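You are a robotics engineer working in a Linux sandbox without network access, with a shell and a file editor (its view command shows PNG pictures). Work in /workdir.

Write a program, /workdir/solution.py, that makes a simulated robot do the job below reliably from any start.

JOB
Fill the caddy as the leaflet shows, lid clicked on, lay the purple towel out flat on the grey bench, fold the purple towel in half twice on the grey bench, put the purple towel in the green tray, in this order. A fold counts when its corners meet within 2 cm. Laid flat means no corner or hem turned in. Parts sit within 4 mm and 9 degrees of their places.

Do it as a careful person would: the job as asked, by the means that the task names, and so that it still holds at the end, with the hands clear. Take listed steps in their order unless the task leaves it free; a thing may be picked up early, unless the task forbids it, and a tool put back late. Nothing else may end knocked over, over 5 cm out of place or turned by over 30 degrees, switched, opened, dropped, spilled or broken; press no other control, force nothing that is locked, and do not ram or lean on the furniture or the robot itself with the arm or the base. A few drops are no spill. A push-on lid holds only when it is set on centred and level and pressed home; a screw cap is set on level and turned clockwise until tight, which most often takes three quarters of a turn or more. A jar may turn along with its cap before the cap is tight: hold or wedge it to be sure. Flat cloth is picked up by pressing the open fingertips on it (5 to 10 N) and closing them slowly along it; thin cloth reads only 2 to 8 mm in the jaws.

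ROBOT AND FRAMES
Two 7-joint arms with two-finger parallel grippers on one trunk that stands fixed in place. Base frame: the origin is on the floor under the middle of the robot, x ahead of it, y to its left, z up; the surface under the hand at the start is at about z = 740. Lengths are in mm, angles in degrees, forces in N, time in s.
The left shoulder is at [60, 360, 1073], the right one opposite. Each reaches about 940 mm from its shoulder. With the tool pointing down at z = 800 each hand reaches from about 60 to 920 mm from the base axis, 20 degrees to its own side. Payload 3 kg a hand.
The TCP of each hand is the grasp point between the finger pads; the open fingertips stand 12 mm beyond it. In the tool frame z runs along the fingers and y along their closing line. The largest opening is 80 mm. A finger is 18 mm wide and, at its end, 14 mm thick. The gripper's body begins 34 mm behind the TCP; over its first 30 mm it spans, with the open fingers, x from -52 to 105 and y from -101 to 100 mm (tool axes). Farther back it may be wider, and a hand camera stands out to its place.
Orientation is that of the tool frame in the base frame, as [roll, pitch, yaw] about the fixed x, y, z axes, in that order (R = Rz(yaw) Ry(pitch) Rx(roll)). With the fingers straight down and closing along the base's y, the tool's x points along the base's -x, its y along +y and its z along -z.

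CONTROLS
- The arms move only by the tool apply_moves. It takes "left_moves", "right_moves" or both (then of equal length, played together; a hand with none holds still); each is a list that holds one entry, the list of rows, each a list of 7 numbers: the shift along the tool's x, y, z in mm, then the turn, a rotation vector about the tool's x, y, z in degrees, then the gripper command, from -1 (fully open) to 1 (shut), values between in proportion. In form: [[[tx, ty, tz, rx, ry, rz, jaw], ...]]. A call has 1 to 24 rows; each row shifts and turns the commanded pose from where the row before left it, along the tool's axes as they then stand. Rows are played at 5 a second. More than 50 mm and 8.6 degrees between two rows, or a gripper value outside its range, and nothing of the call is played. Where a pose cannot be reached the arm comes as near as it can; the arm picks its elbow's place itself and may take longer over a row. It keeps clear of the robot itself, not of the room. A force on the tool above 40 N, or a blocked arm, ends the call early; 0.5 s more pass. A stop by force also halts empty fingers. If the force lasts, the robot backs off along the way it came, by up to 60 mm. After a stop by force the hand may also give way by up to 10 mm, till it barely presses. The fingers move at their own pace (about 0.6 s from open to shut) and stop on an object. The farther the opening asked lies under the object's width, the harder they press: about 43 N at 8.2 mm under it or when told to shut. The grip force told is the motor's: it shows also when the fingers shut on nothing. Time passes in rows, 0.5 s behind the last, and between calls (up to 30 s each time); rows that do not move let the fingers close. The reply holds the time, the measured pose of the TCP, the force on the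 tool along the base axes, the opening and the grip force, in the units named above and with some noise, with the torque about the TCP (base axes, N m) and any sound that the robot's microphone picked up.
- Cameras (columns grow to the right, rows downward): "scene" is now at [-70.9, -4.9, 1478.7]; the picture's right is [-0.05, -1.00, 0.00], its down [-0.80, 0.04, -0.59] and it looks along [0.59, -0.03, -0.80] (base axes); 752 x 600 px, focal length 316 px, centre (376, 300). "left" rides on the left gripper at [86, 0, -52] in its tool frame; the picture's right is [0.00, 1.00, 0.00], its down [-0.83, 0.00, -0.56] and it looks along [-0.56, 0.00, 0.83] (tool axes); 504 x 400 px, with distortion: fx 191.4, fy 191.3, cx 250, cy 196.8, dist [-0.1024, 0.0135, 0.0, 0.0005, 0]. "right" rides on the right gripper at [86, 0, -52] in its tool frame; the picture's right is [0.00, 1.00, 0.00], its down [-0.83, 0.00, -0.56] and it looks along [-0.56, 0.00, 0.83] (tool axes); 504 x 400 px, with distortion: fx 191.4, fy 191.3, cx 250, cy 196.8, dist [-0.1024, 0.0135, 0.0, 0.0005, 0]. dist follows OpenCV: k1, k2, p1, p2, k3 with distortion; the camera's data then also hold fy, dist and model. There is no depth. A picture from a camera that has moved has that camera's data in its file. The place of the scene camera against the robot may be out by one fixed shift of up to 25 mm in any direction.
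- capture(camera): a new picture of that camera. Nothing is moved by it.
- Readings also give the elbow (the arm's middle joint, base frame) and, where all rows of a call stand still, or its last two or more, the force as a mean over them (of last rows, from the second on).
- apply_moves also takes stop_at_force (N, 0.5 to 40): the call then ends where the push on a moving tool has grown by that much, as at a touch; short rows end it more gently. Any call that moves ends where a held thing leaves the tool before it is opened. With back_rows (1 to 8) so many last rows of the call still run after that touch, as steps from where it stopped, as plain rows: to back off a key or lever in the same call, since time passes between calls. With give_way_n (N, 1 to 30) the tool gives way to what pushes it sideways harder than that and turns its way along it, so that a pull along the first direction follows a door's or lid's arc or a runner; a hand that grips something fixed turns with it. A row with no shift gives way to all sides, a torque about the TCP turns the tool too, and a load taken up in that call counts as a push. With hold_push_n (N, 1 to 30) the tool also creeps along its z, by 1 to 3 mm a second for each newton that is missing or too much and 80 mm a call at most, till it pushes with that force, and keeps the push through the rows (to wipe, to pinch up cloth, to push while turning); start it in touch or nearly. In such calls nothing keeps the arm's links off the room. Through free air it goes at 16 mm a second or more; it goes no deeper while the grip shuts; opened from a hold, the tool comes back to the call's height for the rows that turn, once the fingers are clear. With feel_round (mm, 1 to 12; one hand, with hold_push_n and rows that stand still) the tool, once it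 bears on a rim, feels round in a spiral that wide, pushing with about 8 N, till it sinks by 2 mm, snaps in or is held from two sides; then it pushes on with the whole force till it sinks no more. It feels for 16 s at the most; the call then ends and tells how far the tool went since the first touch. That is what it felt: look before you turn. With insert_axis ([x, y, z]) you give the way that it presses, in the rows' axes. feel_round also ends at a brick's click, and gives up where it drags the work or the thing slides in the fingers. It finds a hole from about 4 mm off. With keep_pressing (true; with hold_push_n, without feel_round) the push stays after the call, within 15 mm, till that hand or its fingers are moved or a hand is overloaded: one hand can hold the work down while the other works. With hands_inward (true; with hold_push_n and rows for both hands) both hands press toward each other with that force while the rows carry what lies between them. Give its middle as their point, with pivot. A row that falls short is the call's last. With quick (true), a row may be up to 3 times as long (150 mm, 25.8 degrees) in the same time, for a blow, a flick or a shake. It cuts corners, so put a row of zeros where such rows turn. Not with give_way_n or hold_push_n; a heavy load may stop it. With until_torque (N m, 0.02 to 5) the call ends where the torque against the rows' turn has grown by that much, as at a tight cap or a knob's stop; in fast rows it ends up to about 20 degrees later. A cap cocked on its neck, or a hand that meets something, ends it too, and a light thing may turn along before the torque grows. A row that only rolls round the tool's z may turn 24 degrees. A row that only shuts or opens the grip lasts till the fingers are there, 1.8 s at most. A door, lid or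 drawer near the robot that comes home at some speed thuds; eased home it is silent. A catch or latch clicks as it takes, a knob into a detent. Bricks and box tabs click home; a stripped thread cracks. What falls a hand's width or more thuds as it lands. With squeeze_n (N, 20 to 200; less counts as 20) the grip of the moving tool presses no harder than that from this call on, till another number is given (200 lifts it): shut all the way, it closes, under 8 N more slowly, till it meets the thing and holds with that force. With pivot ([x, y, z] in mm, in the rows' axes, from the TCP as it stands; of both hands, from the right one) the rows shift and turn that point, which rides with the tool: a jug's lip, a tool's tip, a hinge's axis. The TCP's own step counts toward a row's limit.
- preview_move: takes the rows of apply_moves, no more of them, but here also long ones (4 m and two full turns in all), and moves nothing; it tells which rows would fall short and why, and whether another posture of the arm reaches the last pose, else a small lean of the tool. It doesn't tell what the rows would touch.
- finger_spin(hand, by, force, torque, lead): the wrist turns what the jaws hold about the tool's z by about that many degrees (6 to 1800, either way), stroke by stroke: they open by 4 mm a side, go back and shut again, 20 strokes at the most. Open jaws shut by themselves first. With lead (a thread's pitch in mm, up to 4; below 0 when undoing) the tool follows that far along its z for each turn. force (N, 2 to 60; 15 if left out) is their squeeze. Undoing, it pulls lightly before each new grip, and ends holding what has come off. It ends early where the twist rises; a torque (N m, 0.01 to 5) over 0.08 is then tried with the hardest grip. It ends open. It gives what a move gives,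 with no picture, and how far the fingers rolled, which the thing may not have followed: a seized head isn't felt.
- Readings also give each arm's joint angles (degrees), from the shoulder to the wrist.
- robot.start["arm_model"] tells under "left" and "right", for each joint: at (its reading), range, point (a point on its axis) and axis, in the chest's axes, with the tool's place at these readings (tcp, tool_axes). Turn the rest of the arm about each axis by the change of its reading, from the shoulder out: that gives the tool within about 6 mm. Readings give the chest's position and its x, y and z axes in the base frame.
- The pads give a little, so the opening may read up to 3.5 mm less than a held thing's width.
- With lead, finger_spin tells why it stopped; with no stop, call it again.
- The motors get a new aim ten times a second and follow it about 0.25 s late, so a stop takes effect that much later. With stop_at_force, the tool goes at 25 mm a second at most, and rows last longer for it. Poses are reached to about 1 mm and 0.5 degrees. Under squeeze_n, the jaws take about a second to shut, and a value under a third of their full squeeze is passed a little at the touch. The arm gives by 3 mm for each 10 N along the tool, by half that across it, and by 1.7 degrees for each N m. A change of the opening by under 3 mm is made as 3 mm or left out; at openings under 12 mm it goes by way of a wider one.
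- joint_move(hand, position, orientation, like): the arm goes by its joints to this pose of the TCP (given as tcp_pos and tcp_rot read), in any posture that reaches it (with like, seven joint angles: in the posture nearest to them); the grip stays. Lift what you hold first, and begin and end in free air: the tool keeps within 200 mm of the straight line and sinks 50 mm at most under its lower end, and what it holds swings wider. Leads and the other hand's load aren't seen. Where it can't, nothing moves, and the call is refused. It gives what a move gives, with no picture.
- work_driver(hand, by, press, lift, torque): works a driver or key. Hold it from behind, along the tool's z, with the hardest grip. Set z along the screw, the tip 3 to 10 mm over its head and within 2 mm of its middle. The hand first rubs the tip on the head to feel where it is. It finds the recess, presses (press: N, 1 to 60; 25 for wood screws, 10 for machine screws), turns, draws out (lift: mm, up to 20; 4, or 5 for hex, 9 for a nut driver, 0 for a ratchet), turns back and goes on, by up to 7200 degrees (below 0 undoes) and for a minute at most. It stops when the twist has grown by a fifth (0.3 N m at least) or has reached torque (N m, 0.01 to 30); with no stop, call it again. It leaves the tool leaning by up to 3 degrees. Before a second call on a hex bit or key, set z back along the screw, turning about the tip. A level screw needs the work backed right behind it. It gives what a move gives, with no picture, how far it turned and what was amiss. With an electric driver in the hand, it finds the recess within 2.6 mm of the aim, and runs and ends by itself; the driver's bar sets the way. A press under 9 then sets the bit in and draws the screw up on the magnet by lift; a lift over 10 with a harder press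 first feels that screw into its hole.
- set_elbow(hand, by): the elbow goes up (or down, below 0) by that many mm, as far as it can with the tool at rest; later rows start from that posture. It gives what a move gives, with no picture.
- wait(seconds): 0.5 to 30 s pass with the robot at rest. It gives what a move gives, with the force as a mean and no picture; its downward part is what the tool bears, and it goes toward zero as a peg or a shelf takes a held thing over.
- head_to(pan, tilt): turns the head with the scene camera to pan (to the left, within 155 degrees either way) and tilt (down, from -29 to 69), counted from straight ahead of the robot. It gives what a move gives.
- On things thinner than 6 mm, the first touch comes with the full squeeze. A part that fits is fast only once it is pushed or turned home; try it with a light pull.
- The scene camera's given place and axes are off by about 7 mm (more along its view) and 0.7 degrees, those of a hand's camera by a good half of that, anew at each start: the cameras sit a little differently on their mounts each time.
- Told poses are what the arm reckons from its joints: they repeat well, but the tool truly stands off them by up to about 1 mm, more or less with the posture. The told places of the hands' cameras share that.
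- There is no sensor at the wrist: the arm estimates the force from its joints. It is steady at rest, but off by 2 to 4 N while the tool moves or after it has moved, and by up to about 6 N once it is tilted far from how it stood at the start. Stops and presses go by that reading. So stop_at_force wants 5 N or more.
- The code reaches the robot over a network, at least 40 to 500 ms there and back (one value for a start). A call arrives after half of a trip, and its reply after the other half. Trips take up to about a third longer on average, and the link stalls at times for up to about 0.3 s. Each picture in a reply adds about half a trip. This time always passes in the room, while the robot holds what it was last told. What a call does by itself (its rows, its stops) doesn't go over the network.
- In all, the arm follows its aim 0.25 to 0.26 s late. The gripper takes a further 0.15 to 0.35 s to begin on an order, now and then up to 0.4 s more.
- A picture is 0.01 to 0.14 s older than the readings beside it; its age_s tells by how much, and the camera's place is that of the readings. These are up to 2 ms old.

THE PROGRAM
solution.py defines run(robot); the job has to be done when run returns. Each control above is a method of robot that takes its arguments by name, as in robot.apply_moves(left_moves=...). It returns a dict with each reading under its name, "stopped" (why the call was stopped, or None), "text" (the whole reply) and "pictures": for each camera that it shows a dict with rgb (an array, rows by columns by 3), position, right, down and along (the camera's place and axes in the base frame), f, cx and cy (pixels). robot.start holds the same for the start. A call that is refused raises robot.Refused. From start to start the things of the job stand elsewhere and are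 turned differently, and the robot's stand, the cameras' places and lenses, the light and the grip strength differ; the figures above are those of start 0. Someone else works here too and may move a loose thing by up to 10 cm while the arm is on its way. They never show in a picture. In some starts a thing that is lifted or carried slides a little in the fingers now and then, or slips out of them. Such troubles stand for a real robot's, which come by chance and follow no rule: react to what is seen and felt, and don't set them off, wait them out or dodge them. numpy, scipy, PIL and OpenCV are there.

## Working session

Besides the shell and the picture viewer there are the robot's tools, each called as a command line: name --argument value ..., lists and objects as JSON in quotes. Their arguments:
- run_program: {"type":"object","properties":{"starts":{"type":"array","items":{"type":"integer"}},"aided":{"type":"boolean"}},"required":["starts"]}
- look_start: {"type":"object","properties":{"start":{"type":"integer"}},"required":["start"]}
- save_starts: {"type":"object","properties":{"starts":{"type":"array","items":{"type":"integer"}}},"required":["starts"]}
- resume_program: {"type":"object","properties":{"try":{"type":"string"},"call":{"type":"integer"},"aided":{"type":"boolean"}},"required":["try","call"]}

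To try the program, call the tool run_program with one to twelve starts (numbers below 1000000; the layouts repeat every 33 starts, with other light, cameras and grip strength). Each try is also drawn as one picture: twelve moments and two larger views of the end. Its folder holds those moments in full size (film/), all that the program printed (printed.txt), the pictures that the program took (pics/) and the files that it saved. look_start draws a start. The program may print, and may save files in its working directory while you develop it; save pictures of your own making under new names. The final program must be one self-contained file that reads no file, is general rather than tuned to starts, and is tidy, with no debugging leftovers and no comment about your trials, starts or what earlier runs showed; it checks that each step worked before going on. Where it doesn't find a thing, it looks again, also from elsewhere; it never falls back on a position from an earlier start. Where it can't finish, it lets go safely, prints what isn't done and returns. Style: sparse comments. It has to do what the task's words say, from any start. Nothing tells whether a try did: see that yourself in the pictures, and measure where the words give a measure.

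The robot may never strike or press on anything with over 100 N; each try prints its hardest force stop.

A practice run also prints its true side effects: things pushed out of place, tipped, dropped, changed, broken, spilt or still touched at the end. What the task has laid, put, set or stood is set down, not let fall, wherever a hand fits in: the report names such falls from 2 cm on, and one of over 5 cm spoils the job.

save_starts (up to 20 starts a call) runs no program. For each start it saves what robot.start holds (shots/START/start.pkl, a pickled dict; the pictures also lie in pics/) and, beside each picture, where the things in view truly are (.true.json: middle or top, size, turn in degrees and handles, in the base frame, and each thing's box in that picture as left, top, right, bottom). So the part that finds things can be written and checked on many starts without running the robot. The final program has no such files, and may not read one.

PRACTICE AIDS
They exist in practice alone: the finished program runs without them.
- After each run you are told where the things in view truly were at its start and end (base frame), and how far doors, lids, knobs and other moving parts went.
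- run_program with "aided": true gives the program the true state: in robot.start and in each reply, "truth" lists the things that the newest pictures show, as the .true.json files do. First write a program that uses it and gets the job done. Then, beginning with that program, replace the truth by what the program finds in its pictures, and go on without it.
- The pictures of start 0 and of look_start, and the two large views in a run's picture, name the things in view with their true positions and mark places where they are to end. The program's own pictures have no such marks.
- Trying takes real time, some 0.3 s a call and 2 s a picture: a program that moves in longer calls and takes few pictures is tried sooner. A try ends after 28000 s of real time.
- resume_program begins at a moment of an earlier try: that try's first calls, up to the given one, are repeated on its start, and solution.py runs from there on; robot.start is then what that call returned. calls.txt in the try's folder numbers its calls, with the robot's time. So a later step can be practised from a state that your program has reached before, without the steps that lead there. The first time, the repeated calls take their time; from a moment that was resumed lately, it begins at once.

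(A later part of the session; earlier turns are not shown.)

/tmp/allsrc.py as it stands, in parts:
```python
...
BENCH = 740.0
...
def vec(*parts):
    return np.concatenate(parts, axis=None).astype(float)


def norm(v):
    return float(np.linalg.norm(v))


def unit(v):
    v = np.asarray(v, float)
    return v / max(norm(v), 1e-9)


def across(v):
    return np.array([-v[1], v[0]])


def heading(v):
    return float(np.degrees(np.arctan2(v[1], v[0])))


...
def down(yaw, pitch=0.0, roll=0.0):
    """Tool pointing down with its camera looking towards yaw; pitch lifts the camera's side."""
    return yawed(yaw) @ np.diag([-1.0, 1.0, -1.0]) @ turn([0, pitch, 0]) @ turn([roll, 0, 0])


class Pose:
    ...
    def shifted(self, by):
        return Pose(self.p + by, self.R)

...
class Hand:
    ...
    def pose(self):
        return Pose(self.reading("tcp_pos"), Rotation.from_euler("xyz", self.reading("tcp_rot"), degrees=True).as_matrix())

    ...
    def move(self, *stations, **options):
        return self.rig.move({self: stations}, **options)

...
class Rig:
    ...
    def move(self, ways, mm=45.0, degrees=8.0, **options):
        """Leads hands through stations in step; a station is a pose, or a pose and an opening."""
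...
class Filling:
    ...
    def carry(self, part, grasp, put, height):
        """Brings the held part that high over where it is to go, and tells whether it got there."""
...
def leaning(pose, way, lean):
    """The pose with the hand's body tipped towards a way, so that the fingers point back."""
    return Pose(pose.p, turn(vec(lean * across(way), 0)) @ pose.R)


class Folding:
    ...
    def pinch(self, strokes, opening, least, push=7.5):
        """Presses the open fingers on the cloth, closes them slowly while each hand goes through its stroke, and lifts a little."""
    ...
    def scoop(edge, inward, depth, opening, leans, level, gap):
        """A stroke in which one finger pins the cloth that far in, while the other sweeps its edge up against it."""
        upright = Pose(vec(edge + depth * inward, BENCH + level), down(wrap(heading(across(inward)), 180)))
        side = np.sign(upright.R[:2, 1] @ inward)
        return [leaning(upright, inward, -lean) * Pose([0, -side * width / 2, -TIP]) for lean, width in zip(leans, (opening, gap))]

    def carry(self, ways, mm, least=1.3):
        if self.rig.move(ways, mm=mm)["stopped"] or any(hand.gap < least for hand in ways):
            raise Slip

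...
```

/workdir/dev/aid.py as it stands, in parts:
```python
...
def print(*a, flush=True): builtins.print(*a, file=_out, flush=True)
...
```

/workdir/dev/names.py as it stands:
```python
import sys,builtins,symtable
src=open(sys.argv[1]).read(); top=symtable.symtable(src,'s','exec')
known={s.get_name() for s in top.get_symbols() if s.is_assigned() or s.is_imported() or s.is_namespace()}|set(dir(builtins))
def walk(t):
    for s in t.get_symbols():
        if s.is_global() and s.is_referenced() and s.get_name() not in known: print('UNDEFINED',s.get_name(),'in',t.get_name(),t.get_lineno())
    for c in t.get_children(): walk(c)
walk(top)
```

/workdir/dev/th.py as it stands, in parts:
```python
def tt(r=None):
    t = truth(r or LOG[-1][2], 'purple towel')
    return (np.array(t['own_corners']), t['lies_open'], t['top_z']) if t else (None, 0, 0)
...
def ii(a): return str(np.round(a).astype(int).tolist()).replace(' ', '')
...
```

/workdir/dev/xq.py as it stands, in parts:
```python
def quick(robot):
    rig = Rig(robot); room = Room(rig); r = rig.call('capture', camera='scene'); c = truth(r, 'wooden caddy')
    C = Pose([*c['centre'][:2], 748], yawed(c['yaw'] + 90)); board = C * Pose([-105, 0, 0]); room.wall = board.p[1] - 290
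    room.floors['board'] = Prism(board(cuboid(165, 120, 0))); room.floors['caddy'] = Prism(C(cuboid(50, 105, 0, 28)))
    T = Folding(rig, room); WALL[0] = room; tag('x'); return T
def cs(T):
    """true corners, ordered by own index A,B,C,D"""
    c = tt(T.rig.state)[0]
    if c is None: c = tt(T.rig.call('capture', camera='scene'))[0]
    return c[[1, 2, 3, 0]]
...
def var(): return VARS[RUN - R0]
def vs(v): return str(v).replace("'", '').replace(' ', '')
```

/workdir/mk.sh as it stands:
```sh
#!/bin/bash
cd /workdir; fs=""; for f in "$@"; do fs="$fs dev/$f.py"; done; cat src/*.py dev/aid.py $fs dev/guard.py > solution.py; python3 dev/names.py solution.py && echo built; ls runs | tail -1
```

```bash
cd /workdir; cat dev/th.py dev/xq.py dev/x6.py dev/x7.py dev/vars.py dev/aid.py dev/guard.py; cat r.sh; cat dev/x5.py dev/xc.py dev/f2.py
```

```text
def tt(r=None):
    t = truth(r or LOG[-1][2], 'purple towel')
    return (np.array(t['own_corners']), t['lies_open'], t['top_z']) if t else (None, 0, 0)
def thook(name, after=None):
    f = getattr(Folding, name)
    def g(self, *a, **k):
        old = TAG[0]; TAG[0] = (old + ' ' + name).strip()
        try:
            r = f(self, *a, **k)
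            if after: after(self, r, *a)
            return r
        except (Slip, Trouble) as e:
            print('>> FAIL', TAG[0], repr(e), [h.gap for h in self.hands]); raise
        finally: TAG[0] = old
    setattr(Folding, name, g)
def ii(a): return str(np.round(a).astype(int).tolist()).replace(' ', '')
def _see(self, r, *a):
    c, lo, top = tt(); s = '%s y%.0f b%.0f a%.2f' % (ii(r.size), r.yaw, r.bluntness(), area(r.edge) / LENGTH / WIDTH)
    if c is not None:
        d = (c[:, :2] - c[1, :2]) @ r.axes
        if lo < 0.35: s += ' | PACK B%s C%s D%s z%s spread %.0f' % (ii(d[2]), ii(d[3]), ii(d[0]), ii(c[[1, 2, 3, 0], 2] - 740), max(norm(p - q) for p in d for q in d))
        elif r.size[0] < 200: s += ' | STRIP right %s left %s z%s' % (ii(d[2]), ii(d[3] - d[0]), ii(c[2:, 2] - 740)) + ' w%s ledges%s side%s' % (ii([norm(r.side(r.axes[:, 0], k * r.axes[:, 1]) - r.side(-r.axes[:, 0], k * r.axes[:, 1])) for k in (-95, 95)]), ii([r.ledge(-r.axes[:, 0], k * r.axes[:, 1]) for k in (-100, 100)]), ii([r.ledge(r.axes[:, 1], k * r.axes[:, 0]) for k in (-45, 0)]))
        elif lo > 0.6: s += ' | FLAT %s near %.0f' % (ii(c - [self.near, self.middle, 740]), self.near)
    print('>> SEE #%d' % self.rig.n, s, lo, top - 740)
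thook('see_towel', _see)
def _tray(s, r):
    t = truth(LOG[-1][2], 'green tray'); print('TRAY', r.size, t and (r.centre - t['centre'][:2], round(wrap(r.yaw - t['yaw'], 90), 1)))
thook('see_tray', _tray)
thook('unmoved', lambda s, r, h: r or print('>> MOVED'))
thook('pinch', lambda s, r, g, *a: print('GAPS', TAG[0], [h.gap for h in g]))
for n in ('spread', 'shake_out', 'fold_across', 'fold_along', 'draw_in', 'recover'): thook(n)
_c2 = Rig.call
WALL = [None]
def _live(self, control, **kw):
    r = _c2(self, control, **kw)
    if control != 'capture' and TAG[0]:
        c = tt(r)[0]
        if c is not None: print('     live', ii(c), tt(r)[2])
        if WALL[0]:
            m = self.right.chain.outermost(self.right.joints) - WALL[0].wall
            if m < 12: print('>> WALL #%d' % self.n, round(m))
    return r
Rig.call = _live

_carry = Folding.carry
def carry(self, ways, mm, least=1.3):
    if 'caddy' in self.room.floors:
        for h, w in ways.items():
            m = min(self.room.clearance(p(gripper_points(10)), ['behind']) for p in w)
            if m < 12: print('>> CLEAR', TAG[0], h.name, round(m))
    try: return _carry(self, ways, mm, least)
    finally:
        e = max(norm(h.pose.offset_to(h.aim)[:3]) for h in ways)
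        if e > 5: print('>> SHORT', TAG[0], round(e))
Folding.carry = carry
def quick(robot):
    rig = Rig(robot); room = Room(rig); r = rig.call('capture', camera='scene'); c = truth(r, 'wooden caddy')
    C = Pose([*c['centre'][:2], 748], yawed(c['yaw'] + 90)); board = C * Pose([-105, 0, 0]); room.wall = board.p[1] - 290
    room.floors['board'] = Prism(board(cuboid(165, 120, 0))); room.floors['caddy'] = Prism(C(cuboid(50, 105, 0, 28)))
    T = Folding(rig, room); WALL[0] = room; tag('x'); return T
def cs(T):
    """true corners, ordered by own index A,B,C,D"""
    c = tt(T.rig.state)[0]
    if c is None: c = tt(T.rig.call('capture', camera='scene'))[0]
    return c[[1, 2, 3, 0]]
def strip_s(c): return 'R%s L%s' % (ii((c[1] - c[0])[:2]), ii((c[2] - c[3])[:2]))
def pack_s(c): c = c[:, :2]; return 'B%s C%s D%s =%.0f' % (*[ii(p - c[0]) for p in c[1:]], max(norm(p - q) for p in c for q in c))
def var(): return VARS[RUN - R0]
def vs(v): return str(v).replace("'", '').replace(' ', '')
def fold1s(T, depth=22, side=13, opening=40, stop=32, z=28, lean=0, tip=5, s=-12, sweep=45, jx=0, jy=0, op=34):
    c = cs(T); P = c[:, :2]; o = np.argsort(P[:, 0]); n, f = o[:2], o[2:]; n = n[np.argsort(-P[n, 1])]; f = f[np.argsort(-P[f, 1])]
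    ahead = unit(P[f].mean(0) - P[n].mean(0)); left = across(ahead); yaw = heading(ahead); strokes = {}
    for hand, i in zip(T.hands, f):
        k = hand.chain.side
        strokes[hand] = [Pose(vec(P[i] - k * side * left + (jx - depth) * ahead + jy * left, BENCH + 19), down(yaw - 90, -tip * (k > 0)))] * 2
    T.steady = True; T.pinch(strokes, opening, 1.5)
    def rel(): c = cs(T); return ' '.join(ii(c[i] - h.pose.p) for h, i in zip(T.hands, f))
    msg = 'gaps %s lifted %s' % ([h.gap for h in T.hands], rel())
    def ab(st, hem, y, ahead=vec(1, 0)):
        return {h: [leaning(Pose(vec(vec(hem, y) + on * ahead + h.chain.side * (WIDTH / 2 - side) * across(ahead), BENCH + z), down(heading(ahead) - 90, -7 * (h.chain.side > 0))), ahead, l) for on, z, l in st] for h in T.hands}
    T.carry(ab([(305, 48, 0), (255, 95, 0), (175, 130, 0)], T.near + 35, T.middle), 20)
    c = cs(T); hem, y = c[n, :2].mean(0); ahead = -across(unit(c[n[0], :2] - c[n[1], :2])); y += s
    msg += ' hem %.0f yaw %.1f' % (hem, heading(ahead))
    T.carry(ab([(100, 105, 0), (stop + 14, z + 32, lean * .7), (stop, z, lean)], hem, y, ahead), 15); msg += ' held %s' % rel(); d0 = cs(T)
    T.rig.move({h: [(h.aim, op)] * 4 for h in T.hands}); msg += ' open %s' % rel()
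    T.rig.move(ab([(stop - sweep, z + 2, lean), (stop - sweep, 80, lean)], hem, y, ahead), mm=12)
    e = cs(T); A = np.array([ahead, across(ahead)])
    return msg + ' END R%s L%s drift %s z%s top %d' % (*[ii(A @ (e[i] - e[j])[:2]) for i, j in zip(f[::-1], n[::-1])], ii([A @ (e[j] - c[j])[:2] for j in n]), ii(e[f, 2] - 740), tt(T.rig.state)[2] - 740)
def run(robot):
    T = quick(robot); print('>> RES', vs(var()), fold1s(T, **var()))
def hang(T, e=-8.3, o=45, jy=0, phi=7):
    c = cs(T); P = c[:, :2]; od = np.argsort(P[:, 0]); n, f = od[:2], od[2:]; n = n[np.argsort(-P[n, 1])]; f = f[np.argsort(-P[f, 1])]
    ahead = unit(P[f].mean(0) - P[n].mean(0)); left = across(ahead); strokes = {}
    T.middle = max(P[:, 1].mean(), T.middle)
    for hand, i, j in zip(T.hands, f, n):
        strokes[hand] = [Pose(vec((P[i] + P[j]) / 2 - hand.chain.side * (FROM_SIDE - 1) * left + e * ahead + jy * left, BENCH + 19), down(heading(ahead) - 90 - phi))] * 2
    T.steady = True; T.pinch(strokes, o, 3.0)
def s3(T): c = cs(T); return 'R%s L%s' % (ii(c[1] - c[0]), ii(c[2] - c[3]))
PATHS = dict(neg=[(2, 165, 15), (8, 145, 15), (35, 120, 8), (100, 76, -10), (150, 40, -22), (175, 30, -22)],
             base=[(15, 168, 15), (60, 140, 15), (160, 62, 22), (180, 26, 22)])
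def fold1(T, path='neg', tw=0, scan=(), **k):
    hang(T, **k); x = T.near + 25; P = PATHS[path]
    def ab(st, tw=tw): return {h: [Pose(p.p, yawed(tw) @ p.R) for p in w] for h, w in T.abreast([(x + a, z, l) for a, z, l in st]).items()}
    T.carry(ab([(LENGTH / 2 - 25, 190, 0), (0, 190, 15)]), 20); s = 'hang ' + s3(T); a = P[-1][0]
    for t in scan: T.carry(ab([(0, 190, 15)], t), 20); s += ' t%d ' % t + s3(T)
    if path == 'neg':
        T.carry(ab(P[:-2]), 15); s += ' | ' + strip_s(cs(T)) + ' Ax%d' % cs(T)[0, 0]; T.carry(ab(P[-2:-1]), 15); s += ' | ' + strip_s(cs(T)) + ' Ax%d' % cs(T)[0, 0]; P = P[-1:]
    T.carry(ab(P), 15); s += ' held ' + strip_s(cs(T)) + ' Ax%d' % cs(T)[0, 0]
    if path == 'neg': a -= 2; T.carry(ab([(a, 26, 22)]), 15); s += ' back ' + strip_s(cs(T)) + ' Ax%d' % cs(T)[0, 0]
    T.rig.move({hand: [(hand.aim, opening) for opening in (13, 21, 30, 30, 30)] for hand in T.hands})
    T.rig.move(ab([(a + 35, 28, 22), (a + 40, 75, 22), (a + 25, 150, 10)]), mm=12)
    return s + ' END %s top %d' % (strip_s(cs(T)), tt(T.rig.state)[2] - 740)
def run(robot):
    T = quick(robot); print('>> RES', vs(var()), fold1(T, **var()))
R0 = 60
VARS = [dict(), dict(jx=-3, jy=2), dict(jx=3, jy=-2)]


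# ---- dev aids
import time, pickle
T0 = time.time()
LOG = []
TAG = ['']
_call = Rig.call
SKIP = ('t:', 'left_', 'right_', 'chest', 'head pan', 'taken', 'hardest', 'stops so')
def _traced(self, control, **kw):
    try:
        r = _call(self, control, **kw)
    except Exception as e:
        print('   REFUSED', control, e, flush=True); raise
    self.n = getattr(self, 'n', 0) + 1
    if control == 'capture':
        LOG.append((TAG[0], kw['camera'], dict(r), {k: v for k, v in self.state.items() if k not in ('pictures', 'arm_model')}))
        return r
    if not VERBOSE[0]: return r
    hs = [h for h in ('left', 'right') if h + '_moves' in kw or kw.get('hand') == h]
    opts = {k: v for k, v in kw.items() if not k.endswith('_moves') and k not in ('hand', 'position', 'orientation', 'like')}
    s = self.state
    print('#%d' % self.n, TAG[0], control[:5], opts or '', 't=%.1f' % s['t'], 'STOP' if r.get('stopped') else '',
          *['| %s p%s f%s gap %.1f gf %.0f q%s e%d' % (h[0], s[h + '_tcp_pos'], [round(x) for x in s[h + '_wrist_force']], s[h + '_finger_gap'], s[h + '_grasp_force'], [round(x) for x in s[h + '_joint angles']], s[h + '_elbow'][1]) for h in hs], 'real %.0f' % (time.time() - T0), flush=True)
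    for l in r['text'].split('\n'):
        if l.strip() and not l.startswith(SKIP) and 'joints allow' not in l: print('   !', l.split('; the commanded')[0][:400], flush=True)
    return r
VERBOSE = [True]
Rig.call = _traced
def tag(t): TAG[0] = t
def truth(r, name):
    for t in r.get('truth', []):
        if t['name'] == name and ('centre' in t or 'box' in t): return t
def save_log(name='log.pkl'): pickle.dump(LOG, open(name, 'wb'))
_init = Rig.__init__
def _resume_init(self, robot):
    if 'left_tcp_pos' not in robot.start or 'arm_model' not in robot.start:
        st = dict(robot.wait(seconds=0.5)); st['arm_model'] = pickle.loads(bytes.fromhex(ARM_MODEL)); robot.start = st
    _init(self, robot)
Rig.__init__ = _resume_init
ARM_MODEL = '80027d71002858040000006c65667471017d7102285802000000617471035d71042847403cb5c28f5c28f647403e1eb851eb851f473fe6b851eb851eb847405560000000000047bfd33333333333334740501147ae147ae147403d70a3d70a3d7165580500000072616e676571055d7106285d71072847c064800000000000474064800000000000655d71082847c058c00000000000474058c00000000000655d71092847c064800000000000474064800000000000655d710a28474018000000000000474065c00000000000655d710b2847c064800000000000474064800000000000655d710c2847c040800000000000474066600000000000655d710d2847c06a20000000000047405dc0000000000065655805000000706f696e74710e5d710f285d71102847404e000000000000474076800000000000470000000000000000655d71112847404e000000000000474076800000000000470000000000000000655d711228474068e33333333333474071bccccccccccd47407114cccccccccd655d71132847407053333333333347406f13333333333347406cfccccccccccd655d7114284740828e666666666647404e8ccccccccccd47406189999999999a655d7115284740828e666666666647404e8ccccccccccd47406189999999999a655d711628474084f4cccccccccd47403199999999999a474040c00000000000656558040000006178697371175d7118285d71192847000000000000000047000000000000000047bff0000000000000655d711a28473fdebedfa43fe5c9473fec10624dd2f1aa470000000000000000655d711b2847bfdc2a9930be0ded473fcedc5d6388659547bfebae147ae147ae655d711c28473fdf58e219652bd4473febe5c91d14e3bd47bf79652bd3c36113655d711d2847bfe91d14e3bcd35b473fdc6a7ef9db22d1473fdbac710cb295ea655d711e28473fdf79a6b50b0f28473febdcc63f14120647bf56f0068db8bac7655d711f2847bf4d7dbf487fcb92473f6205bc01a36e2f473ff000000000000065655806000000736c6964657371205d7121288989898989898965580300000074637071225d712328474084f5999999999a4740314ccccccccccd47c050a000000000006558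09000000746f6f6c5f6178657371245d7125285d71262847bff0000000000000473f33a92a3055326147bf4d7dbf487fcb92655d712728473f33a92a30553261473ff000000000000047bf6205bc01a36e2f655d712828473f4d7dbf487fcb9247bf6205bc01a36e2f47bff00000000000006565755805000000726967687471297d712a2868035d712b2847bfe6b851eb851eb847c03635c28f5c28f6473fc0a3d70a3d70a44740618fae147ae148473faeb851eb851eb847404edeb851eb851f47bfe33333333333336568055d712c285d712d2847c064800000000000474064800000000000655d712e2847c058c00000000000474058c00000000000655d712f2847c064800000000000474064800000000000655d713028474018000000000000474065c00000000000655d71312847c064800000000000474064800000000000655d71322847c040800000000000474066600000000000655d71332847c06a20000000000047405dc000000000006565680e5d7134285d71352847404e00000000000047c076800000000000470000000000000000655d71362847404e00000000000047c076800000000000470000000000000000655d71372847c04dc0000000000047c076680000000000474072480000000000655d713828474030e6666666666647c07674cccccccccd4740743b3333333333655d713928474078a1999999999a47c076b3333333333347406ad00000000000655d713a28474078a1999999999a47c076b3333333333347406ad00000000000655d713b2847407e21999999999a47c076c3333333333347405ad9999999999a656568175d713c285d713d28470000000000000000470000000000000000473ff0000000000000655d713e28473f8999999999999a473fefff2e48e8a71e470000000000000000655d713f2847bfd832ca57a786c2473f73404ea4a8c155473feda027525460aa655d714028473f85182a9930be0e473fefff2e48e8a71e47bf4d7dbf487fcb92655d714128473fec2de00d1b717647bf8374bc6a7ef9db47bfde52bd3c361134655d714228473f85e9e1b089a027473fefff2e48e8a71e470000000000000000655d71432847bf33a92a3055326147000000000000000047bff0000000000000656568205d714428898989898989896568225d71452847407e21999999999a47c076c3333333333347401d99999999999a6568245d7146285d71472847bff0000000000000473f33a92a30553261473f33a92a30553261655d714828473f33a92a30553261473ff0000000000000470000000000000000655d71492847bf33a92a3055326147000000000000000047bff0000000000000656575752e'
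import os, re, builtins
START = int(re.search(r'start(\d+)', os.getcwd()).group(1)) if re.search(r'start(\d+)', os.getcwd()) else 0
_out = open('out.txt', 'w')
def print(*a, flush=True): builtins.print(*a, file=_out, flush=True)
RUN = int(re.search(r'(\d+)_start', os.getcwd()).group(1)) if re.search(r'(\d+)_start', os.getcwd()) else 0
_run = run
def run(robot):
    import traceback
    try: _run(robot)
    except Exception:
        print('>> CRASH', ' | '.join(l.strip() for l in traceback.format_exc().split('\n')[-7:] if l.strip() and '~' not in l and '^' not in l))
    finally: save_log()
#!/bin/bash
cd /workdir; date +%T; for d in runs/$1*; do echo "== $d"; grep -hE '>> (RES|NOTE|CRASH|FAIL|TROUBLE|MOVED)|   ! ' $d/out.txt | cut -c4-${2:-260}; done
PATHS = dict(base=[(15, 168, 15), (60, 140, 15), (160, 62, 22), (180, 26, 22)],
             steep=[(2, 165, 15), (8, 145, 15), (30, 120, 15), (80, 76, 18), (138, 26, 22)],
             mid=[(2, 165, 15), (8, 145, 15), (35, 120, 15), (100, 76, 18), (170, 26, 22)])
def fold1(T, towel, e=(-9.5, -9.5), phi=0, path='base', o=45, keep=0):
    ahead, strokes = towel.axes[:, 0], {}
    for hand, shift in zip(T.hands, e):
        outward = hand.chain.side * towel.axes[:, 1]
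        hems = [towel.side(sense * ahead, 95 * outward) for sense in (1, -1)]
        point = towel.side(outward) - FROM_SIDE * outward + ((np.mean(hems, axis=0) - towel.centre) @ ahead + shift) * ahead
        strokes[hand] = [Pose(vec(point, BENCH + 19), down(towel.yaw - 90 - phi))] * 2
    T.pinch(strokes, o, 3.0); x = T.near + 25; P = PATHS[path]
    def ab(st): return {h: [Pose(p.p, yawed(-keep * phi) @ p.R) for p in w] for h, w in T.abreast([(x + a, z, l) for a, z, l in st]).items()}
    T.carry(ab([(LENGTH / 2 - 25, 190, 0), (0, 190, 15)]), 20); c = tt(T.rig.state)[0]
    s = 'hang %s' % (c is not None and '%s z%s Ax%d' % (strip_s(c[[1, 2, 3, 0], :2]), ii(c[[1, 2, 3, 0], 2] - 740), c[1, 0] - x))
    T.carry(ab(P), 15); c = now(T); s += ' held %s Ax%d' % (strip_s(c), c[0, 0] - x)
    T.rig.move({hand: [(hand.aim, opening) for opening in (13, 21, 30, 30, 30)] for hand in T.hands})
    a = P[-1][0]; T.rig.move(ab([(a + 35, 28, 22), (a + 40, 75, 22), (a + 25, 150, 10)]), mm=12)
    return s
def run(robot):
    T = begin(robot); half = vec(T.near + 120, T.middle)
    for var in VARS[START]:
        towel = flat(T)
        try: s = fold1(T, towel, **var)
        except Slip: T.recover(); continue
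        towel = T.see_towel(half, 260, 8)
        print('>> RES', str(var).replace("'", '').replace(' ', ''), s, 'END', strip_s(now(T)), 'top %d' % (tt()[2] - 740), ii(towel.size))
def now(T):
    c = tt(T.rig.state)[0]
    if c is None: T.rig.right.look(); c = tt()[0]
    return c[[1, 2, 3, 0], :2]
def strip_s(c): return 'R%s L%s' % (ii(c[1] - c[0]), ii(c[2] - c[3]))
def pack_s(c): return 'B%s C%s D%s =%.0f' % (*[ii(p - c[0]) for p in c[1:]], max(norm(p - q) for p in c for q in c))
def begin(robot):
    rig = Rig(robot); room = Room(rig); F = Filling(rig, room)
    room.park(rig.left); room.things["unseen"] = [Prism(cuboid(300, 800, 870) + [550, 0, 0])]
    F.survey(); WALL[0] = room
    T = Folding(rig, room); T.choose_lane(); return T
def flat(T):
    lane = vec(T.near + LENGTH / 2, T.middle); towel = T.see_towel(lane)
    for k in range(5):
        if T.lies_flat(towel): return towel
        T.attempt(T.spread, towel); towel = T.see_towel(lane)
    raise Trouble('no flat')
_frun = Filling.run
def frun(self):
    try: _frun(self)
    finally:
        self.room.look_from(self.hand, [eye_at(self.caddy.pose([-40, 0, 240]), down(0, 20))])
        c = last_truth('wooden caddy'); C = Pose([*c['centre'][:2], 748], yawed(c['yaw'] + 90)); s = []
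        for p in self.parts.values():
            t = last_truth(NAMES[p.name])
            s.append('%s %s' % (p.name, t and '%s t%.0f%s' % (ii(C.inv()(t['centre']) - p.seat - p.middle), t['tilt'], ' y%.0f' % wrap(t['yaw'] - c['yaw'], 360 / len(p.turns)) if p.period else '')))
        print('>> END t=%.0f' % self.hand.rig.state['t'], '; '.join(s))
        WALL[0] = self.room
Filling.run = frun
_ledge = Patch.ledge
def ledge(self, *a):
    r = _ledge(self, *a); print('LEDGE', r); return r
Patch.ledge = ledge
```

```bash
cd /workdir; grep -H "STRIP" runs/04[5-9]*/out.txt runs/05*/out.txt | sed 's/runs\///; s/\/out.txt:>> SEE//' | cut -c1-150 | tail -60
```

```text
045_start13 #290 [182,288] y0 b12 a0.54 | STRIP right [26,-6] left [23,-2] z[8,9] 0.52 35.0
045_start15 #329 [187,288] y1 b10 a0.55 | STRIP right [28,-1] left [29,-3] z[9,9] 0.55 31.0
045_start5 #415 [179,287] y1 b14 a0.53 | STRIP right [25,-9] left [13,-10] z[7,9] 0.53 40.0
046_start34 #54 [170,286] y-1 b12 a0.50 | STRIP right [10,-7] left [4,-11] z[7,9] 0.51 17.0
046_start43 #54 [177,286] y1 b8 a0.52 | STRIP right [-8,-2] left [-8,-2] z[7,7] 0.52 31.0
046_start50 #54 [175,290] y-1 b11 a0.52 | STRIP right [-12,-4] left [-15,-4] z[5,3] 0.51 41.0
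046_start52 #54 [175,286] y-3 b11 a0.51 | STRIP right [-10,10] left [10,7] z[8,7] 0.52 25.0
046_start53 #54 [176,292] y2 b11 a0.52 | STRIP right [-10,-3] left [-12,-1] z[6,4] 0.51 33.0
046_start55 #54 [177,284] y-1 b13 a0.51 | STRIP right [-13,5] left [6,4] z[5,7] 0.51 26.0
047_start67 #59 [175,287] y0 b8 a0.52 | STRIP right [-11,-4] left [-13,-2] z[5,4] 0.53 27.0
047_start67 #77 [176,277] y-5 b35 a0.48 | STRIP right [-12,-4] left [-56,170] z[3,3] 0.49 31.0
047_start67 #94 [177,276] y-6 b32 a0.48 | STRIP right [-13,-6] left [-73,174] z[1,3] 0.49 32.0
047_start67 #112 [176,279] y-4 b34 a0.48 | STRIP right [-15,-8] left [-70,179] z[3,3] 0.49 31.0
047_start76 #78 [175,286] y1 b8 a0.52 | STRIP right [-13,-3] left [-14,-2] z[3,3] 0.53 19.0
047_start76 #96 [173,277] y-3 b30 a0.48 | STRIP right [-12,-5] left [-56,170] z[0,3] 0.48 30.0
047_start76 #113 [176,277] y-7 b35 a0.48 | STRIP right [-14,-5] left [-71,179] z[-1,3] 0.5 30.0
047_start76 #172 [171,285] y-0 b8 a0.51 | STRIP right [-15,-3] left [-18,-2] z[3,3] 0.52 28.0
047_start76 #191 [169,277] y-7 b28 a0.48 | STRIP right [-13,-3] left [-57,171] z[1,3] 0.49 30.0
047_start76 #208 [171,278] y-7 b30 a0.48 | STRIP right [-13,-7] left [-66,177] z[0,3] 0.49 31.0
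047_start76 #223 [177,280] y-6 b34 a0.49 | STRIP right [-14,-10] left [-64,174] z[-1,3] 0.5 30.0
047_start76 #240 [180,280] y-8 b34 a0.49 | STRIP right [-16,-11] left [-82,180] z[-2,3] 0.51 32.0
048_start100 #59 [170,285] y-4 b12 a0.50 | STRIP right [13,-9] left [4,-10] z[7,9] 0.51 19.0
048_start100 #97 [172,292] y1 b16 a0.51 | STRIP right [13,-17] left [-9,-18] z[7,7] 0.51 20.0
048_start100 #152 [170,284] y1 b11 a0.50 | STRIP right [8,-3] left [7,-9] z[9,9] 0.53 20.0
048_start100 #167 [170,286] y-1 b9 a0.51 | STRIP right [5,-5] left [4,-9] z[14,15] 0.52 15.0
048_start100 #222 [177,285] y1 b7 a0.52 | STRIP right [-6,1] left [-8,-3] z[13,10] 0.52 22.0
048_start109 #92 [172,285] y1 b9 a0.51 | STRIP right [-7,2] left [-6,2] z[7,8] 0.51 14.0
048_start109 #165 [171,285] y-0 b11 a0.51 | STRIP right [-5,5] left [11,6] z[7,8] 0.51 17.0
048_start109 #214 [174,286] y0 b12 a0.51 | STRIP right [-10,9] left [10,7] z[8,4] 0.51 21.0
048_start109 #231 [167,282] y-6 b33 a0.47 | STRIP right [-16,10] left [-15,157] z[3,3] 0.49 30.0
048_start109 #270 [177,285] y1 b6 a0.52 | STRIP right [-6,1] left [-4,-1] z[9,8] 0.53 24.0
049_start133 #56 [175,289] y3 b12 a0.52 | STRIP right [1,-12] left [-17,-11] z[5,3] 0.53 19.0
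049_start133 #117 [166,289] y1 b12 a0.49 | STRIP right [2,-2] left [10,-5] z[9,9] 0.51 22.0
049_start133 #156 [173,285] y2 b12 a0.51 | STRIP right [11,-6] left [11,-10] z[8,9] 0.52 19.0
049_start142 #58 [167,286] y-0 b11 a0.50 | STRIP right [8,-7] left [7,-8] z[7,9] 0.51 18.0
049_start149 #58 [168,285] y0 b12 a0.50 | STRIP right [9,-7] left [10,-6] z[8,9] 0.51 19.0
050_start22 #553 [170,282] y1 b9 a0.50 | STRIP right [4,-2] left [13,-1] z[9,9] 0.52 23.0
050_start24 #473 [167,284] y1 b12 a0.50 | STRIP right [9,-7] left [14,-5] z[8,9] 0.51 23.0
050_start5 #454 [170,283] y1 b11 a0.50 | STRIP right [7,-4] left [11,-4] z[8,9] 0.52 18.0
051_start34 #56 [174,290] y-2 b13 a0.51 | STRIP right [10,-16] left [-13,-13] z[3,7] 0.53 18.0
051_start34 #87 [174,291] y-1 b13 a0.52 | STRIP right [10,-16] left [-12,-14] z[3,8] 0.52 19.0
051_start43 #58 [173,287] y1 b13 a0.51 | STRIP right [6,-14] left [-11,-10] z[4,5] 0.52 16.0
051_start43 #61 [173,287] y1 b13 a0.51 | STRIP right [6,-14] left [-11,-10] z[4,5] 0.52 16.0
051_start50 #56 [167,286] y-0 b12 a0.50 | STRIP right [9,-7] left [11,-8] z[7,9] 0.52 21.0
051_start50 #79 [170,286] y2 b12 a0.51 | STRIP right [10,-7] left [11,-8] z[7,9] 0.52 21.0
053_start34 #58 [166,291] y-2 b16 a0.49 | STRIP right [3,-13] left [0,-15] z[4,9] 0.51 24.0
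053_start34 #61 [167,293] y-1 b14 a0.50 | STRIP right [3,-13] left [-1,-15] z[4,9] 0.51 24.0
053_start34 #98 [171,302] y1 b17 a0.51 | STRIP right [15,-28] left [8,-29] z[3,9] 0.54 21.0
053_start34 #101 [171,305] y2 b18 a0.52 | STRIP right [15,-28] left [8,-29] z[3,9] 0.54 21.0
053_start34 #118 [172,301] y2 b17 a0.52 | STRIP right [14,-26] left [0,-27] z[3,15] 0.54 17.0
053_start34 #132 [170,297] y3 b16 a0.52 | STRIP right [15,-24] left [-2,-24] z[3,16] 0.53 17.0
053_start43 #58 [174,299] y1 b24 a0.52 | STRIP right [22,-25] left [7,-27] z[3,9] 0.54 22.0
053_start43 #61 [174,302] y2 b24 a0.53 | STRIP right [22,-25] left [7,-27] z[3,9] 0.54 22.0
053_start43 #78 [173,300] y2 b24 a0.52 | STRIP right [23,-25] left [5,-25] z[3,15] 0.53 19.0
054_start22 #317 [175,291] y-1 b14 a0.52 | STRIP right [3,-14] left [-10,-14] z[4,7] w[168,168] ledges[0,0] side[10,10] 0.52 15.0
054_start22 #354 [170,290] y1 b13 a0.50 | STRIP right [-3,-15] left [7,-13] z[7,8] w[168,160] ledges[0,0] side[0,10] 0.5 24.0
054_start24 #372 [171,296] y3 b19 a0.51 | STRIP right [10,-24] left [-18,-25] z[3,3] w[162,170] ledges[0,0] side[18,12] 0.52 21.0
054_start5 #404 [175,295] y1 b18 a0.52 | STRIP right [-8,-17] left [-16,-19] z[3,3] w[168,169] ledges[0,0] side[14,14] 0.53 20.0
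054_start5 #606 [190,309] y3 b75 a0.41 | STRIP right [-65,284] left [125,181] z[7,32] w[169,116] ledges[0,0] side[0,0] 0.42 44.0
```

```bash
cd /workdir; cat dev/x4.py; cat dev/pk.py; ls runs/060*/; grep -n "real" runs/060*/out.txt | sed 's/.*\(#[0-9]*\).*t=\([0-9.]*\).*real/\1 \2/' | tr '\n' ';'
```

```text
def run(robot):
    T = begin(robot); rig = T.rig; towel = flat(T); e = VARS[START]
    ahead, strokes = towel.axes[:, 0], {}
    for hand, shift in zip(T.hands, e):
        outward = hand.chain.side * towel.axes[:, 1]
        hems = [towel.side(sense * ahead, 95 * outward) for sense in (1, -1)]
        point = towel.side(outward) - FROM_SIDE * outward + ((np.mean(hems, axis=0) - towel.centre) @ ahead + shift) * ahead
        strokes[hand] = [Pose(vec(point, BENCH + 19), down(towel.yaw - 90))] * 2
    T.pinch(strokes, 45, 3.0); x0 = T.near + 25
    def go(st, mm=15):
        st = [(*s, *(0,) * (7 - len(s))) for s in st]
        w = T.abreast([(x0 + s[0], s[1], s[2]) for s in st])
        rig.move({h: [p.shifted([s[4] * h.chain.side, s[3] - s[6] * h.chain.side, s[5] * h.chain.side]) for p, s in zip(w[h], st)] for h in w}, mm=mm)
    go([(LENGTH / 2 - 25, 190, 0)], 20)
    def base(l=15, l2=22, y=(0, 0, 0, 0, 0), dx=(0,) * 5, dz=(0,) * 5, sl=(0,) * 5): return [(*s, *r) for s, *r in zip([(0, 190, l), (15, 168, l), (60, 140, l), (160, 62, l2), (180, 26, l2)], y, dx, dz, sl)]
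    VS = dict(base=base(), l0=base(0, 0), lneg=base(-20, -20), l45=[(0, 190, 40), (15, 168, 40), (60, 140, 40), (190, 65, 40)],
        steep=[(0, 190, 15), (5, 160, 15), (25, 125, 15), (75, 75, 15), (145, 26, 22)], long=[(0, 190, 15), (40, 165, 15), (120, 130, 15), (220, 60, 22), (240, 26, 22)],
        ym=base(y=(30, 30, 0, 0, 0)), yp=base(y=(0, 0, 30, 30, 30)), ylate=base(y=(30, 30, 30, 0, 0)), tw=base(dx=(20, 20, 20, 0, 0)), dz=base(dz=(15, 15, 15, 0, 0)), dzm=base(dz=(-15, -15, -15, 0, 0)),
        slack=base(sl=(10, 10, 10, 5, 0)), fast=base(), base2=base())
    for n, st in VS.items():
        go([(LENGTH / 2 - 25, 190, 0), st[0]], 25); c0 = tt(rig.state)[0]
        go(st[1:3], 45 if n == 'fast' else 15); c1 = now(T)
        go(st[3:], 15); c2 = now(T)
        print('>> RES', n, 'hang', c0 is not None and ii(c0[[1, 2, 3, 0]] - [x0, T.middle, 740]), 'mid', strip_s(c1), 'end', strip_s(c2), 'Ax %d' % (c2[0, 0] - x0), [h.gap for h in T.hands])
    s = [(180, 26, 22)]
    for n, st in dict(back=[(165, 26, 22), (190, 26, 22)], cyc=[(190, 30, -20), (205, 30, -20), (205, 30, 22), (220, 26, 22)], up=[(215, 70, 22), (200, 100, 22), (260, 26, 22)]).items():
        go(st, 10); print('>> RES', n, strip_s(now(T)))
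from off import *
ims=[]
for d in sum((runs(p) for p in sys.argv[1].split(',')),[]):
    V=[v for v in load(d) if 'purple towel' in v.truth and v.truth['purple towel']['lies_open']<.35 and 'see_towel' in v.tag and v.cam=='right']
    if not V: continue
    v=V[0]; c=np.array(v.truth['purple towel']['own_corners'],float)[[1,2,3,0]]
    S=4; g=np.stack(np.meshgrid(np.arange(170,-50,-1/S*1.5),np.arange(200,-30,-1/S*1.5)),-1)[...,::-1]+c[0,:2]
    g=np.stack(np.meshgrid(np.arange(70,-50,-1/3),np.arange(70,-40,-1/3)),-1)[...,::-1]+c[0,:2]
    im=v.sample(v.rgb,v.pixels(np.dstack([g,np.full(g.shape[:2],755.)])))
    im=np.clip(im[...,::-1]*1.5,0,255).astype(np.uint8).copy()
    for n,p in zip('ABCD',c):
        q=v.on_level(v.pixels(p[None]),755)[0]-c[0,:2]; u=(int((50-q[1]+20)*3),int((70-q[0])*3))
        cv2.circle(im,u,2,(0,255,0),-1); cv2.putText(im,n,(u[0]+3,u[1]+12),0,.4,(0,255,0),1)
    cv2.putText(im,d[14:],(2,14),0,.5,(0,255,255),1); ims.append(im)
tile(ims,3)
calls.txt
film
film.png
log.pkl
out.txt
pics
printed.txt
solution.py
#2 74.1 2;#3 77.3 6;#4 78.5 7;#5 81.7 12;#6 83.0 15;#7 88.8 38;#8 90.0 44;#9 93.2 58;#10 96.6 72;#11 98.4 80;#12 100.8 89;
```

```bash
cd /workdir; cat > dev/x8.py <<'EOF'
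def fold2(T, u=79, depth=30, opening=38, leans=(6, 12), level=12, st=((70, 90, 0), (139, 110, 5), (228, 90, 10), (253, 56, 12)), jx=0, jy=0, rot=0, out=((25, 20), (25, 80)), op=35, mm=20, name=''):
    c0 = cs(T); A, B, C, D = c0[:, :2]; hand = T.rig.right
    way = unit(A - D); far = across(way); yaw = heading(far); M = np.array([far, -way])
    end = D + (u + jx) * far - jy * way
    T.steady = True; T.pinch({hand: T.scoop(end, way, depth, opening, leans, level, 5)}, opening, 3.9)
    def rel(o=None): c = cs(T); o = c[0, :2] if o is None else o; return 'C%s D%s' % tuple(ii(vec(M @ (c[i, :2] - o), c[i, 2] - 740)) for i in (2, 3))
    def dr(): return ii(M @ (cs(T)[0, :2] - A))
    msg = 'gap %.1f lift %s A%s' % (hand.gap, rel(hand.pose.p[:2] - u * far), dr())
    P = [leaning(Pose(vec(end + on * way, BENCH + z), down(yaw + rot * (on > 200))), way, lean) for on, z, lean in st]
    T.carry({hand: P[:-1]}, mm); msg += ' | %s A%s' % (rel(), dr())
    T.carry({hand: P[-1:]}, mm); msg += ' | held %s A%s' % (rel(), dr())
    hand.move(*[(hand.aim, op)] * 3, *[hand.aim.shifted(vec(a * way, z)) for a, z in out], mm=15)
    c = cs(T); d = (c[:, :2] - c[0, :2]) @ M.T
    return msg + ' | END B%s C%s D%s z%s A%s =%.0f top %d' % (*[ii(p) for p in d[1:]], ii(c[:, 2] - 740), dr(), max(norm(p - q) for p in d for q in d), tt(T.rig.state)[2] - 740)
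def run(robot):
    T = quick(robot); print('>> RES', vs(var()), fold2(T, **var()))
EOF
cat > dev/vars.py <<'EOF'
R0 = 61
VARS = [dict(), dict(u=50), dict(u=28), dict(), dict(u=50), dict(u=28)]
EOF
./mk.sh vars th xq x8
```

```text
built
060_start34
```

resume_program --try "053_start34" --call 58 --aided true

```text
start 34: the program ran to its end; ended at 136 s after 10 calls; force stops 0; side effects: none; picture: runs/061_start34/film.png
truly, at the start (base frame, mm): hand cream jar middle [460.0, -186.0, 765.0], turned -140.0 degrees; nail oil bottle middle [390.0, -272.0, 781.0], turned 7.0 degrees; sanding block middle [296.0, -214.0, 760.0], turned -22.0 degrees; nail file middle [316.0, -275.0, 805.0], turned -90.0 degrees; cuticle stick middle [317.0, -312.0, 805.0], turned -90.0 degrees; dotting pen middle [318.0, -352.0, 806.0], turned -90.0 degrees; dusting brush middle [474.0, -287.0, 787.0], turned 163.0 degrees; cream jar lid middle [388.0, -213.0, 754.0], turned -90.0 degrees; purple towel middle [444.0, 48.0, 754.0], its own corners [[460.0, 60.0, 743.0], [557.0, -28.0, 746.0], [390.0, -109.0, 743.0], [325.0, 146.0, 743.0]], 48% lying open; grey bench top [648.0, 52.0, 740.0], turned -90.0 degrees; green tray top [421.0, 373.0, 744.0], turned -103.0 degrees; wooden caddy middle [558.0, -253.0, 762.0], turned -90.0 degrees; caddy work board middle [453.0, -253.0, 755.0], turned -90.0 degrees; caddy leaflet middle [795.0, 15.0, 873.0], turned -105.0 degrees; green tray middle [421.0, 373.0, 749.0], turned -103.0 degrees; pink t-shirt middle [762.0, 486.0, 775.0], its own corners (two of the hem, then the upper outer ends) [[786.0, 426.0, 741.0], [739.0, 476.0, 741.0], [772.0, 593.0, 741.0], [800.0, 510.0, 741.0]], the middle of its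 top edge [783.0, 502.0, 817.0], 17% lying open
truly, at the end (base frame, mm): hand cream jar middle [460.0, -186.0, 765.0], turned -140.0 degrees; nail oil bottle middle [390.0, -272.0, 781.0], turned 7.0 degrees; sanding block middle [296.0, -214.0, 760.0], turned -22.0 degrees; dusting brush middle [474.0, -287.0, 787.0], turned 163.0 degrees; cream jar lid middle [388.0, -213.0, 754.0], turned -90.0 degrees; purple towel middle [396.0, -25.0, 752.0], its own corners [[324.0, -74.0, 763.0], [317.0, -85.0, 743.0], [319.0, -99.0, 745.0], [325.0, -95.0, 758.0]], 28% lying open; grey bench top [648.0, 52.0, 740.0], turned -90.0 degrees; green tray top [421.0, 373.0, 744.0], turned -103.0 degrees; caddy work board middle [453.0, -253.0, 755.0], turned -90.0 degrees; wooden caddy middle [558.0, -253.0, 762.0], turned -90.0 degrees; green tray middle [421.0, 373.0, 749.0], turned -103.0 degrees; caddy leaflet middle [795.0, 15.0, 873.0], turned -105.0 degrees; pink t-shirt middle [762.0, 486.0, 775.0], its own corners (two of the hem, then the upper outer ends) [[786.0, 426.0, 741.0], [739.0, 476.0, 741.0], [772.0, 593.0, 741.0], [800.0, 510.0, 741.0]], the middle of its top edge [783.0, 502.0, 817.0], 17% lying open
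```

resume_program --try "053_start34" --call 58 --aided true

```text
start 34: the program ran to its end; ended at 137 s after 10 calls; force stops 0; side effects: none; picture: runs/062_start34/film.png
truly, at the start (base frame, mm): hand cream jar middle [460.0, -186.0, 765.0], turned -140.0 degrees; nail oil bottle middle [390.0, -272.0, 781.0], turned 7.0 degrees; sanding block middle [296.0, -214.0, 760.0], turned -22.0 degrees; nail file middle [316.0, -275.0, 805.0], turned -90.0 degrees; cuticle stick middle [317.0, -312.0, 805.0], turned -90.0 degrees; dotting pen middle [318.0, -352.0, 806.0], turned -90.0 degrees; dusting brush middle [474.0, -287.0, 787.0], turned 163.0 degrees; cream jar lid middle [388.0, -213.0, 754.0], turned -90.0 degrees; purple towel middle [444.0, 48.0, 754.0], its own corners [[460.0, 60.0, 743.0], [557.0, -28.0, 746.0], [390.0, -109.0, 743.0], [325.0, 146.0, 743.0]], 48% lying open; grey bench top [648.0, 52.0, 740.0], turned -90.0 degrees; green tray top [421.0, 373.0, 744.0], turned -103.0 degrees; wooden caddy middle [558.0, -253.0, 762.0], turned -90.0 degrees; caddy work board middle [453.0, -253.0, 755.0], turned -90.0 degrees; caddy leaflet middle [795.0, 15.0, 873.0], turned -105.0 degrees; green tray middle [421.0, 373.0, 749.0], turned -103.0 degrees; pink t-shirt middle [762.0, 486.0, 775.0], its own corners (two of the hem, then the upper outer ends) [[786.0, 426.0, 741.0], [739.0, 476.0, 741.0], [772.0, 593.0, 741.0], [800.0, 510.0, 741.0]], the middle of its top edge [783.0, 502.0, 817.0], 17% lying open
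truly, at the end (base frame, mm): hand cream jar middle [460.0, -186.0, 765.0], turned -140.0 degrees; nail oil bottle middle [390.0, -272.0, 781.0], turned 7.0 degrees; sanding block middle [296.0, -214.0, 760.0], turned -22.0 degrees; nail file middle [316.0, -275.0, 805.0], turned -90.0 degrees; dusting brush middle [474.0, -287.0, 787.0], turned 163.0 degrees; cream jar lid middle [388.0, -213.0, 754.0], turned -90.0 degrees; purple towel middle [397.0, -26.0, 752.0], its own corners [[324.0, -78.0, 764.0], [316.0, -86.0, 743.0], [318.0, -100.0, 746.0], [313.0, -93.0, 758.0]], 28% lying open; grey bench top [648.0, 52.0, 740.0], turned -90.0 degrees; green tray top [421.0, 373.0, 744.0], turned -103.0 degrees; caddy work board middle [453.0, -253.0, 755.0], turned -90.0 degrees; wooden caddy middle [558.0, -253.0, 762.0], turned -90.0 degrees; green tray middle [421.0, 373.0, 749.0], turned -103.0 degrees; caddy leaflet middle [795.0, 15.0, 873.0], turned -105.0 degrees; pink t-shirt middle [762.0, 486.0, 775.0], its own corners (two of the hem, then the upper outer ends) [[786.0, 426.0, 741.0], [739.0, 476.0, 741.0], [772.0, 593.0, 741.0], [800.0, 510.0, 741.0]], the middle of its top edge [783.0, 502.0, 817.0], 17% lying open
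```

resume_program --try "053_start34" --call 58 --aided true

```text
start 34: the program ran to its end; ended at 136 s after 10 calls; force stops 0; side effects: none; picture: runs/063_start34/film.png
truly, at the start (base frame, mm): hand cream jar middle [460.0, -186.0, 765.0], turned -140.0 degrees; nail oil bottle middle [390.0, -272.0, 781.0], turned 7.0 degrees; sanding block middle [296.0, -214.0, 760.0], turned -22.0 degrees; nail file middle [316.0, -275.0, 805.0], turned -90.0 degrees; cuticle stick middle [317.0, -312.0, 805.0], turned -90.0 degrees; dotting pen middle [318.0, -352.0, 806.0], turned -90.0 degrees; dusting brush middle [474.0, -287.0, 787.0], turned 163.0 degrees; cream jar lid middle [388.0, -213.0, 754.0], turned -90.0 degrees; purple towel middle [444.0, 48.0, 754.0], its own corners [[460.0, 60.0, 743.0], [557.0, -28.0, 746.0], [390.0, -109.0, 743.0], [325.0, 146.0, 743.0]], 48% lying open; grey bench top [648.0, 52.0, 740.0], turned -90.0 degrees; green tray top [421.0, 373.0, 744.0], turned -103.0 degrees; wooden caddy middle [558.0, -253.0, 762.0], turned -90.0 degrees; caddy work board middle [453.0, -253.0, 755.0], turned -90.0 degrees; caddy leaflet middle [795.0, 15.0, 873.0], turned -105.0 degrees; green tray middle [421.0, 373.0, 749.0], turned -103.0 degrees; pink t-shirt middle [762.0, 486.0, 775.0], its own corners (two of the hem, then the upper outer ends) [[786.0, 426.0, 741.0], [739.0, 476.0, 741.0], [772.0, 593.0, 741.0], [800.0, 510.0, 741.0]], the middle of its top edge [783.0, 502.0, 817.0], 17% lying open
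truly, at the end (base frame, mm): hand cream jar middle [460.0, -186.0, 765.0], turned -140.0 degrees; nail oil bottle middle [390.0, -272.0, 781.0], turned 7.0 degrees; sanding block middle [296.0, -214.0, 760.0], turned -22.0 degrees; nail file middle [316.0, -275.0, 805.0], turned -90.0 degrees; dusting brush middle [474.0, -287.0, 787.0], turned 163.0 degrees; cream jar lid middle [388.0, -213.0, 754.0], turned -90.0 degrees; purple towel middle [392.0, -23.0, 754.0], its own corners [[323.0, -84.0, 761.0], [316.0, -85.0, 743.0], [318.0, -99.0, 745.0], [314.0, -97.0, 751.0]], 28% lying open; grey bench top [648.0, 52.0, 740.0], turned -90.0 degrees; green tray top [421.0, 373.0, 744.0], turned -103.0 degrees; caddy work board middle [453.0, -253.0, 755.0], turned -90.0 degrees; wooden caddy middle [558.0, -253.0, 762.0], turned -90.0 degrees; green tray middle [421.0, 373.0, 749.0], turned -103.0 degrees; pink t-shirt middle [762.0, 486.0, 775.0], its own corners (two of the hem, then the upper outer ends) [[786.0, 426.0, 741.0], [739.0, 476.0, 741.0], [772.0, 593.0, 741.0], [800.0, 510.0, 741.0]], the middle of its top edge [783.0, 502.0, 817.0], 17% lying open
```

```bash
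cd /workdir; ./r.sh '06[1-3]' 400
```

```text
07:24:46
== runs/061_start34
! right hand out of reach, approached as far as the arm can: row 5 (row 5: the arm would meet the other arm; short by 5.0 mm and 1.0 degrees)
RES {} gap 4.2 lift C[17,13,11] D[17,27,5] A[0,4] | C[15,6,65] D[7,32,64] A[0,4] | held C[8,-7,32] D[8,13,30] A[0,4] | END B[3,-14] C[8,-10] D[6,11] z[3,5,18,23] A[0,4] =25 top 34
== runs/062_start34
RES {u:50} gap 4.0 lift C[1,10,39] D[8,18,28] A[-1,3] | C[-2,45,88] D[7,63,80] A[-1,3] | held C[-1,11,52] D[9,35,54] A[-1,3] | END B[3,-14] C[-3,-7] D[8,8] z[3,6,18,24] A[-1,3] =23 top 34
== runs/063_start34
RES {u:28} gap 6.1 lift C[0,-8,53] D[4,-1,47] A[-2,4] | C[-2,42,90] D[5,52,81] A[-1,4] | held C[-2,16,55] D[4,26,48] A[-1,4] | END B[3,-14] C[-1,-12] D[7,1] z[3,5,11,21] A[-1,4] =16 top 53
```

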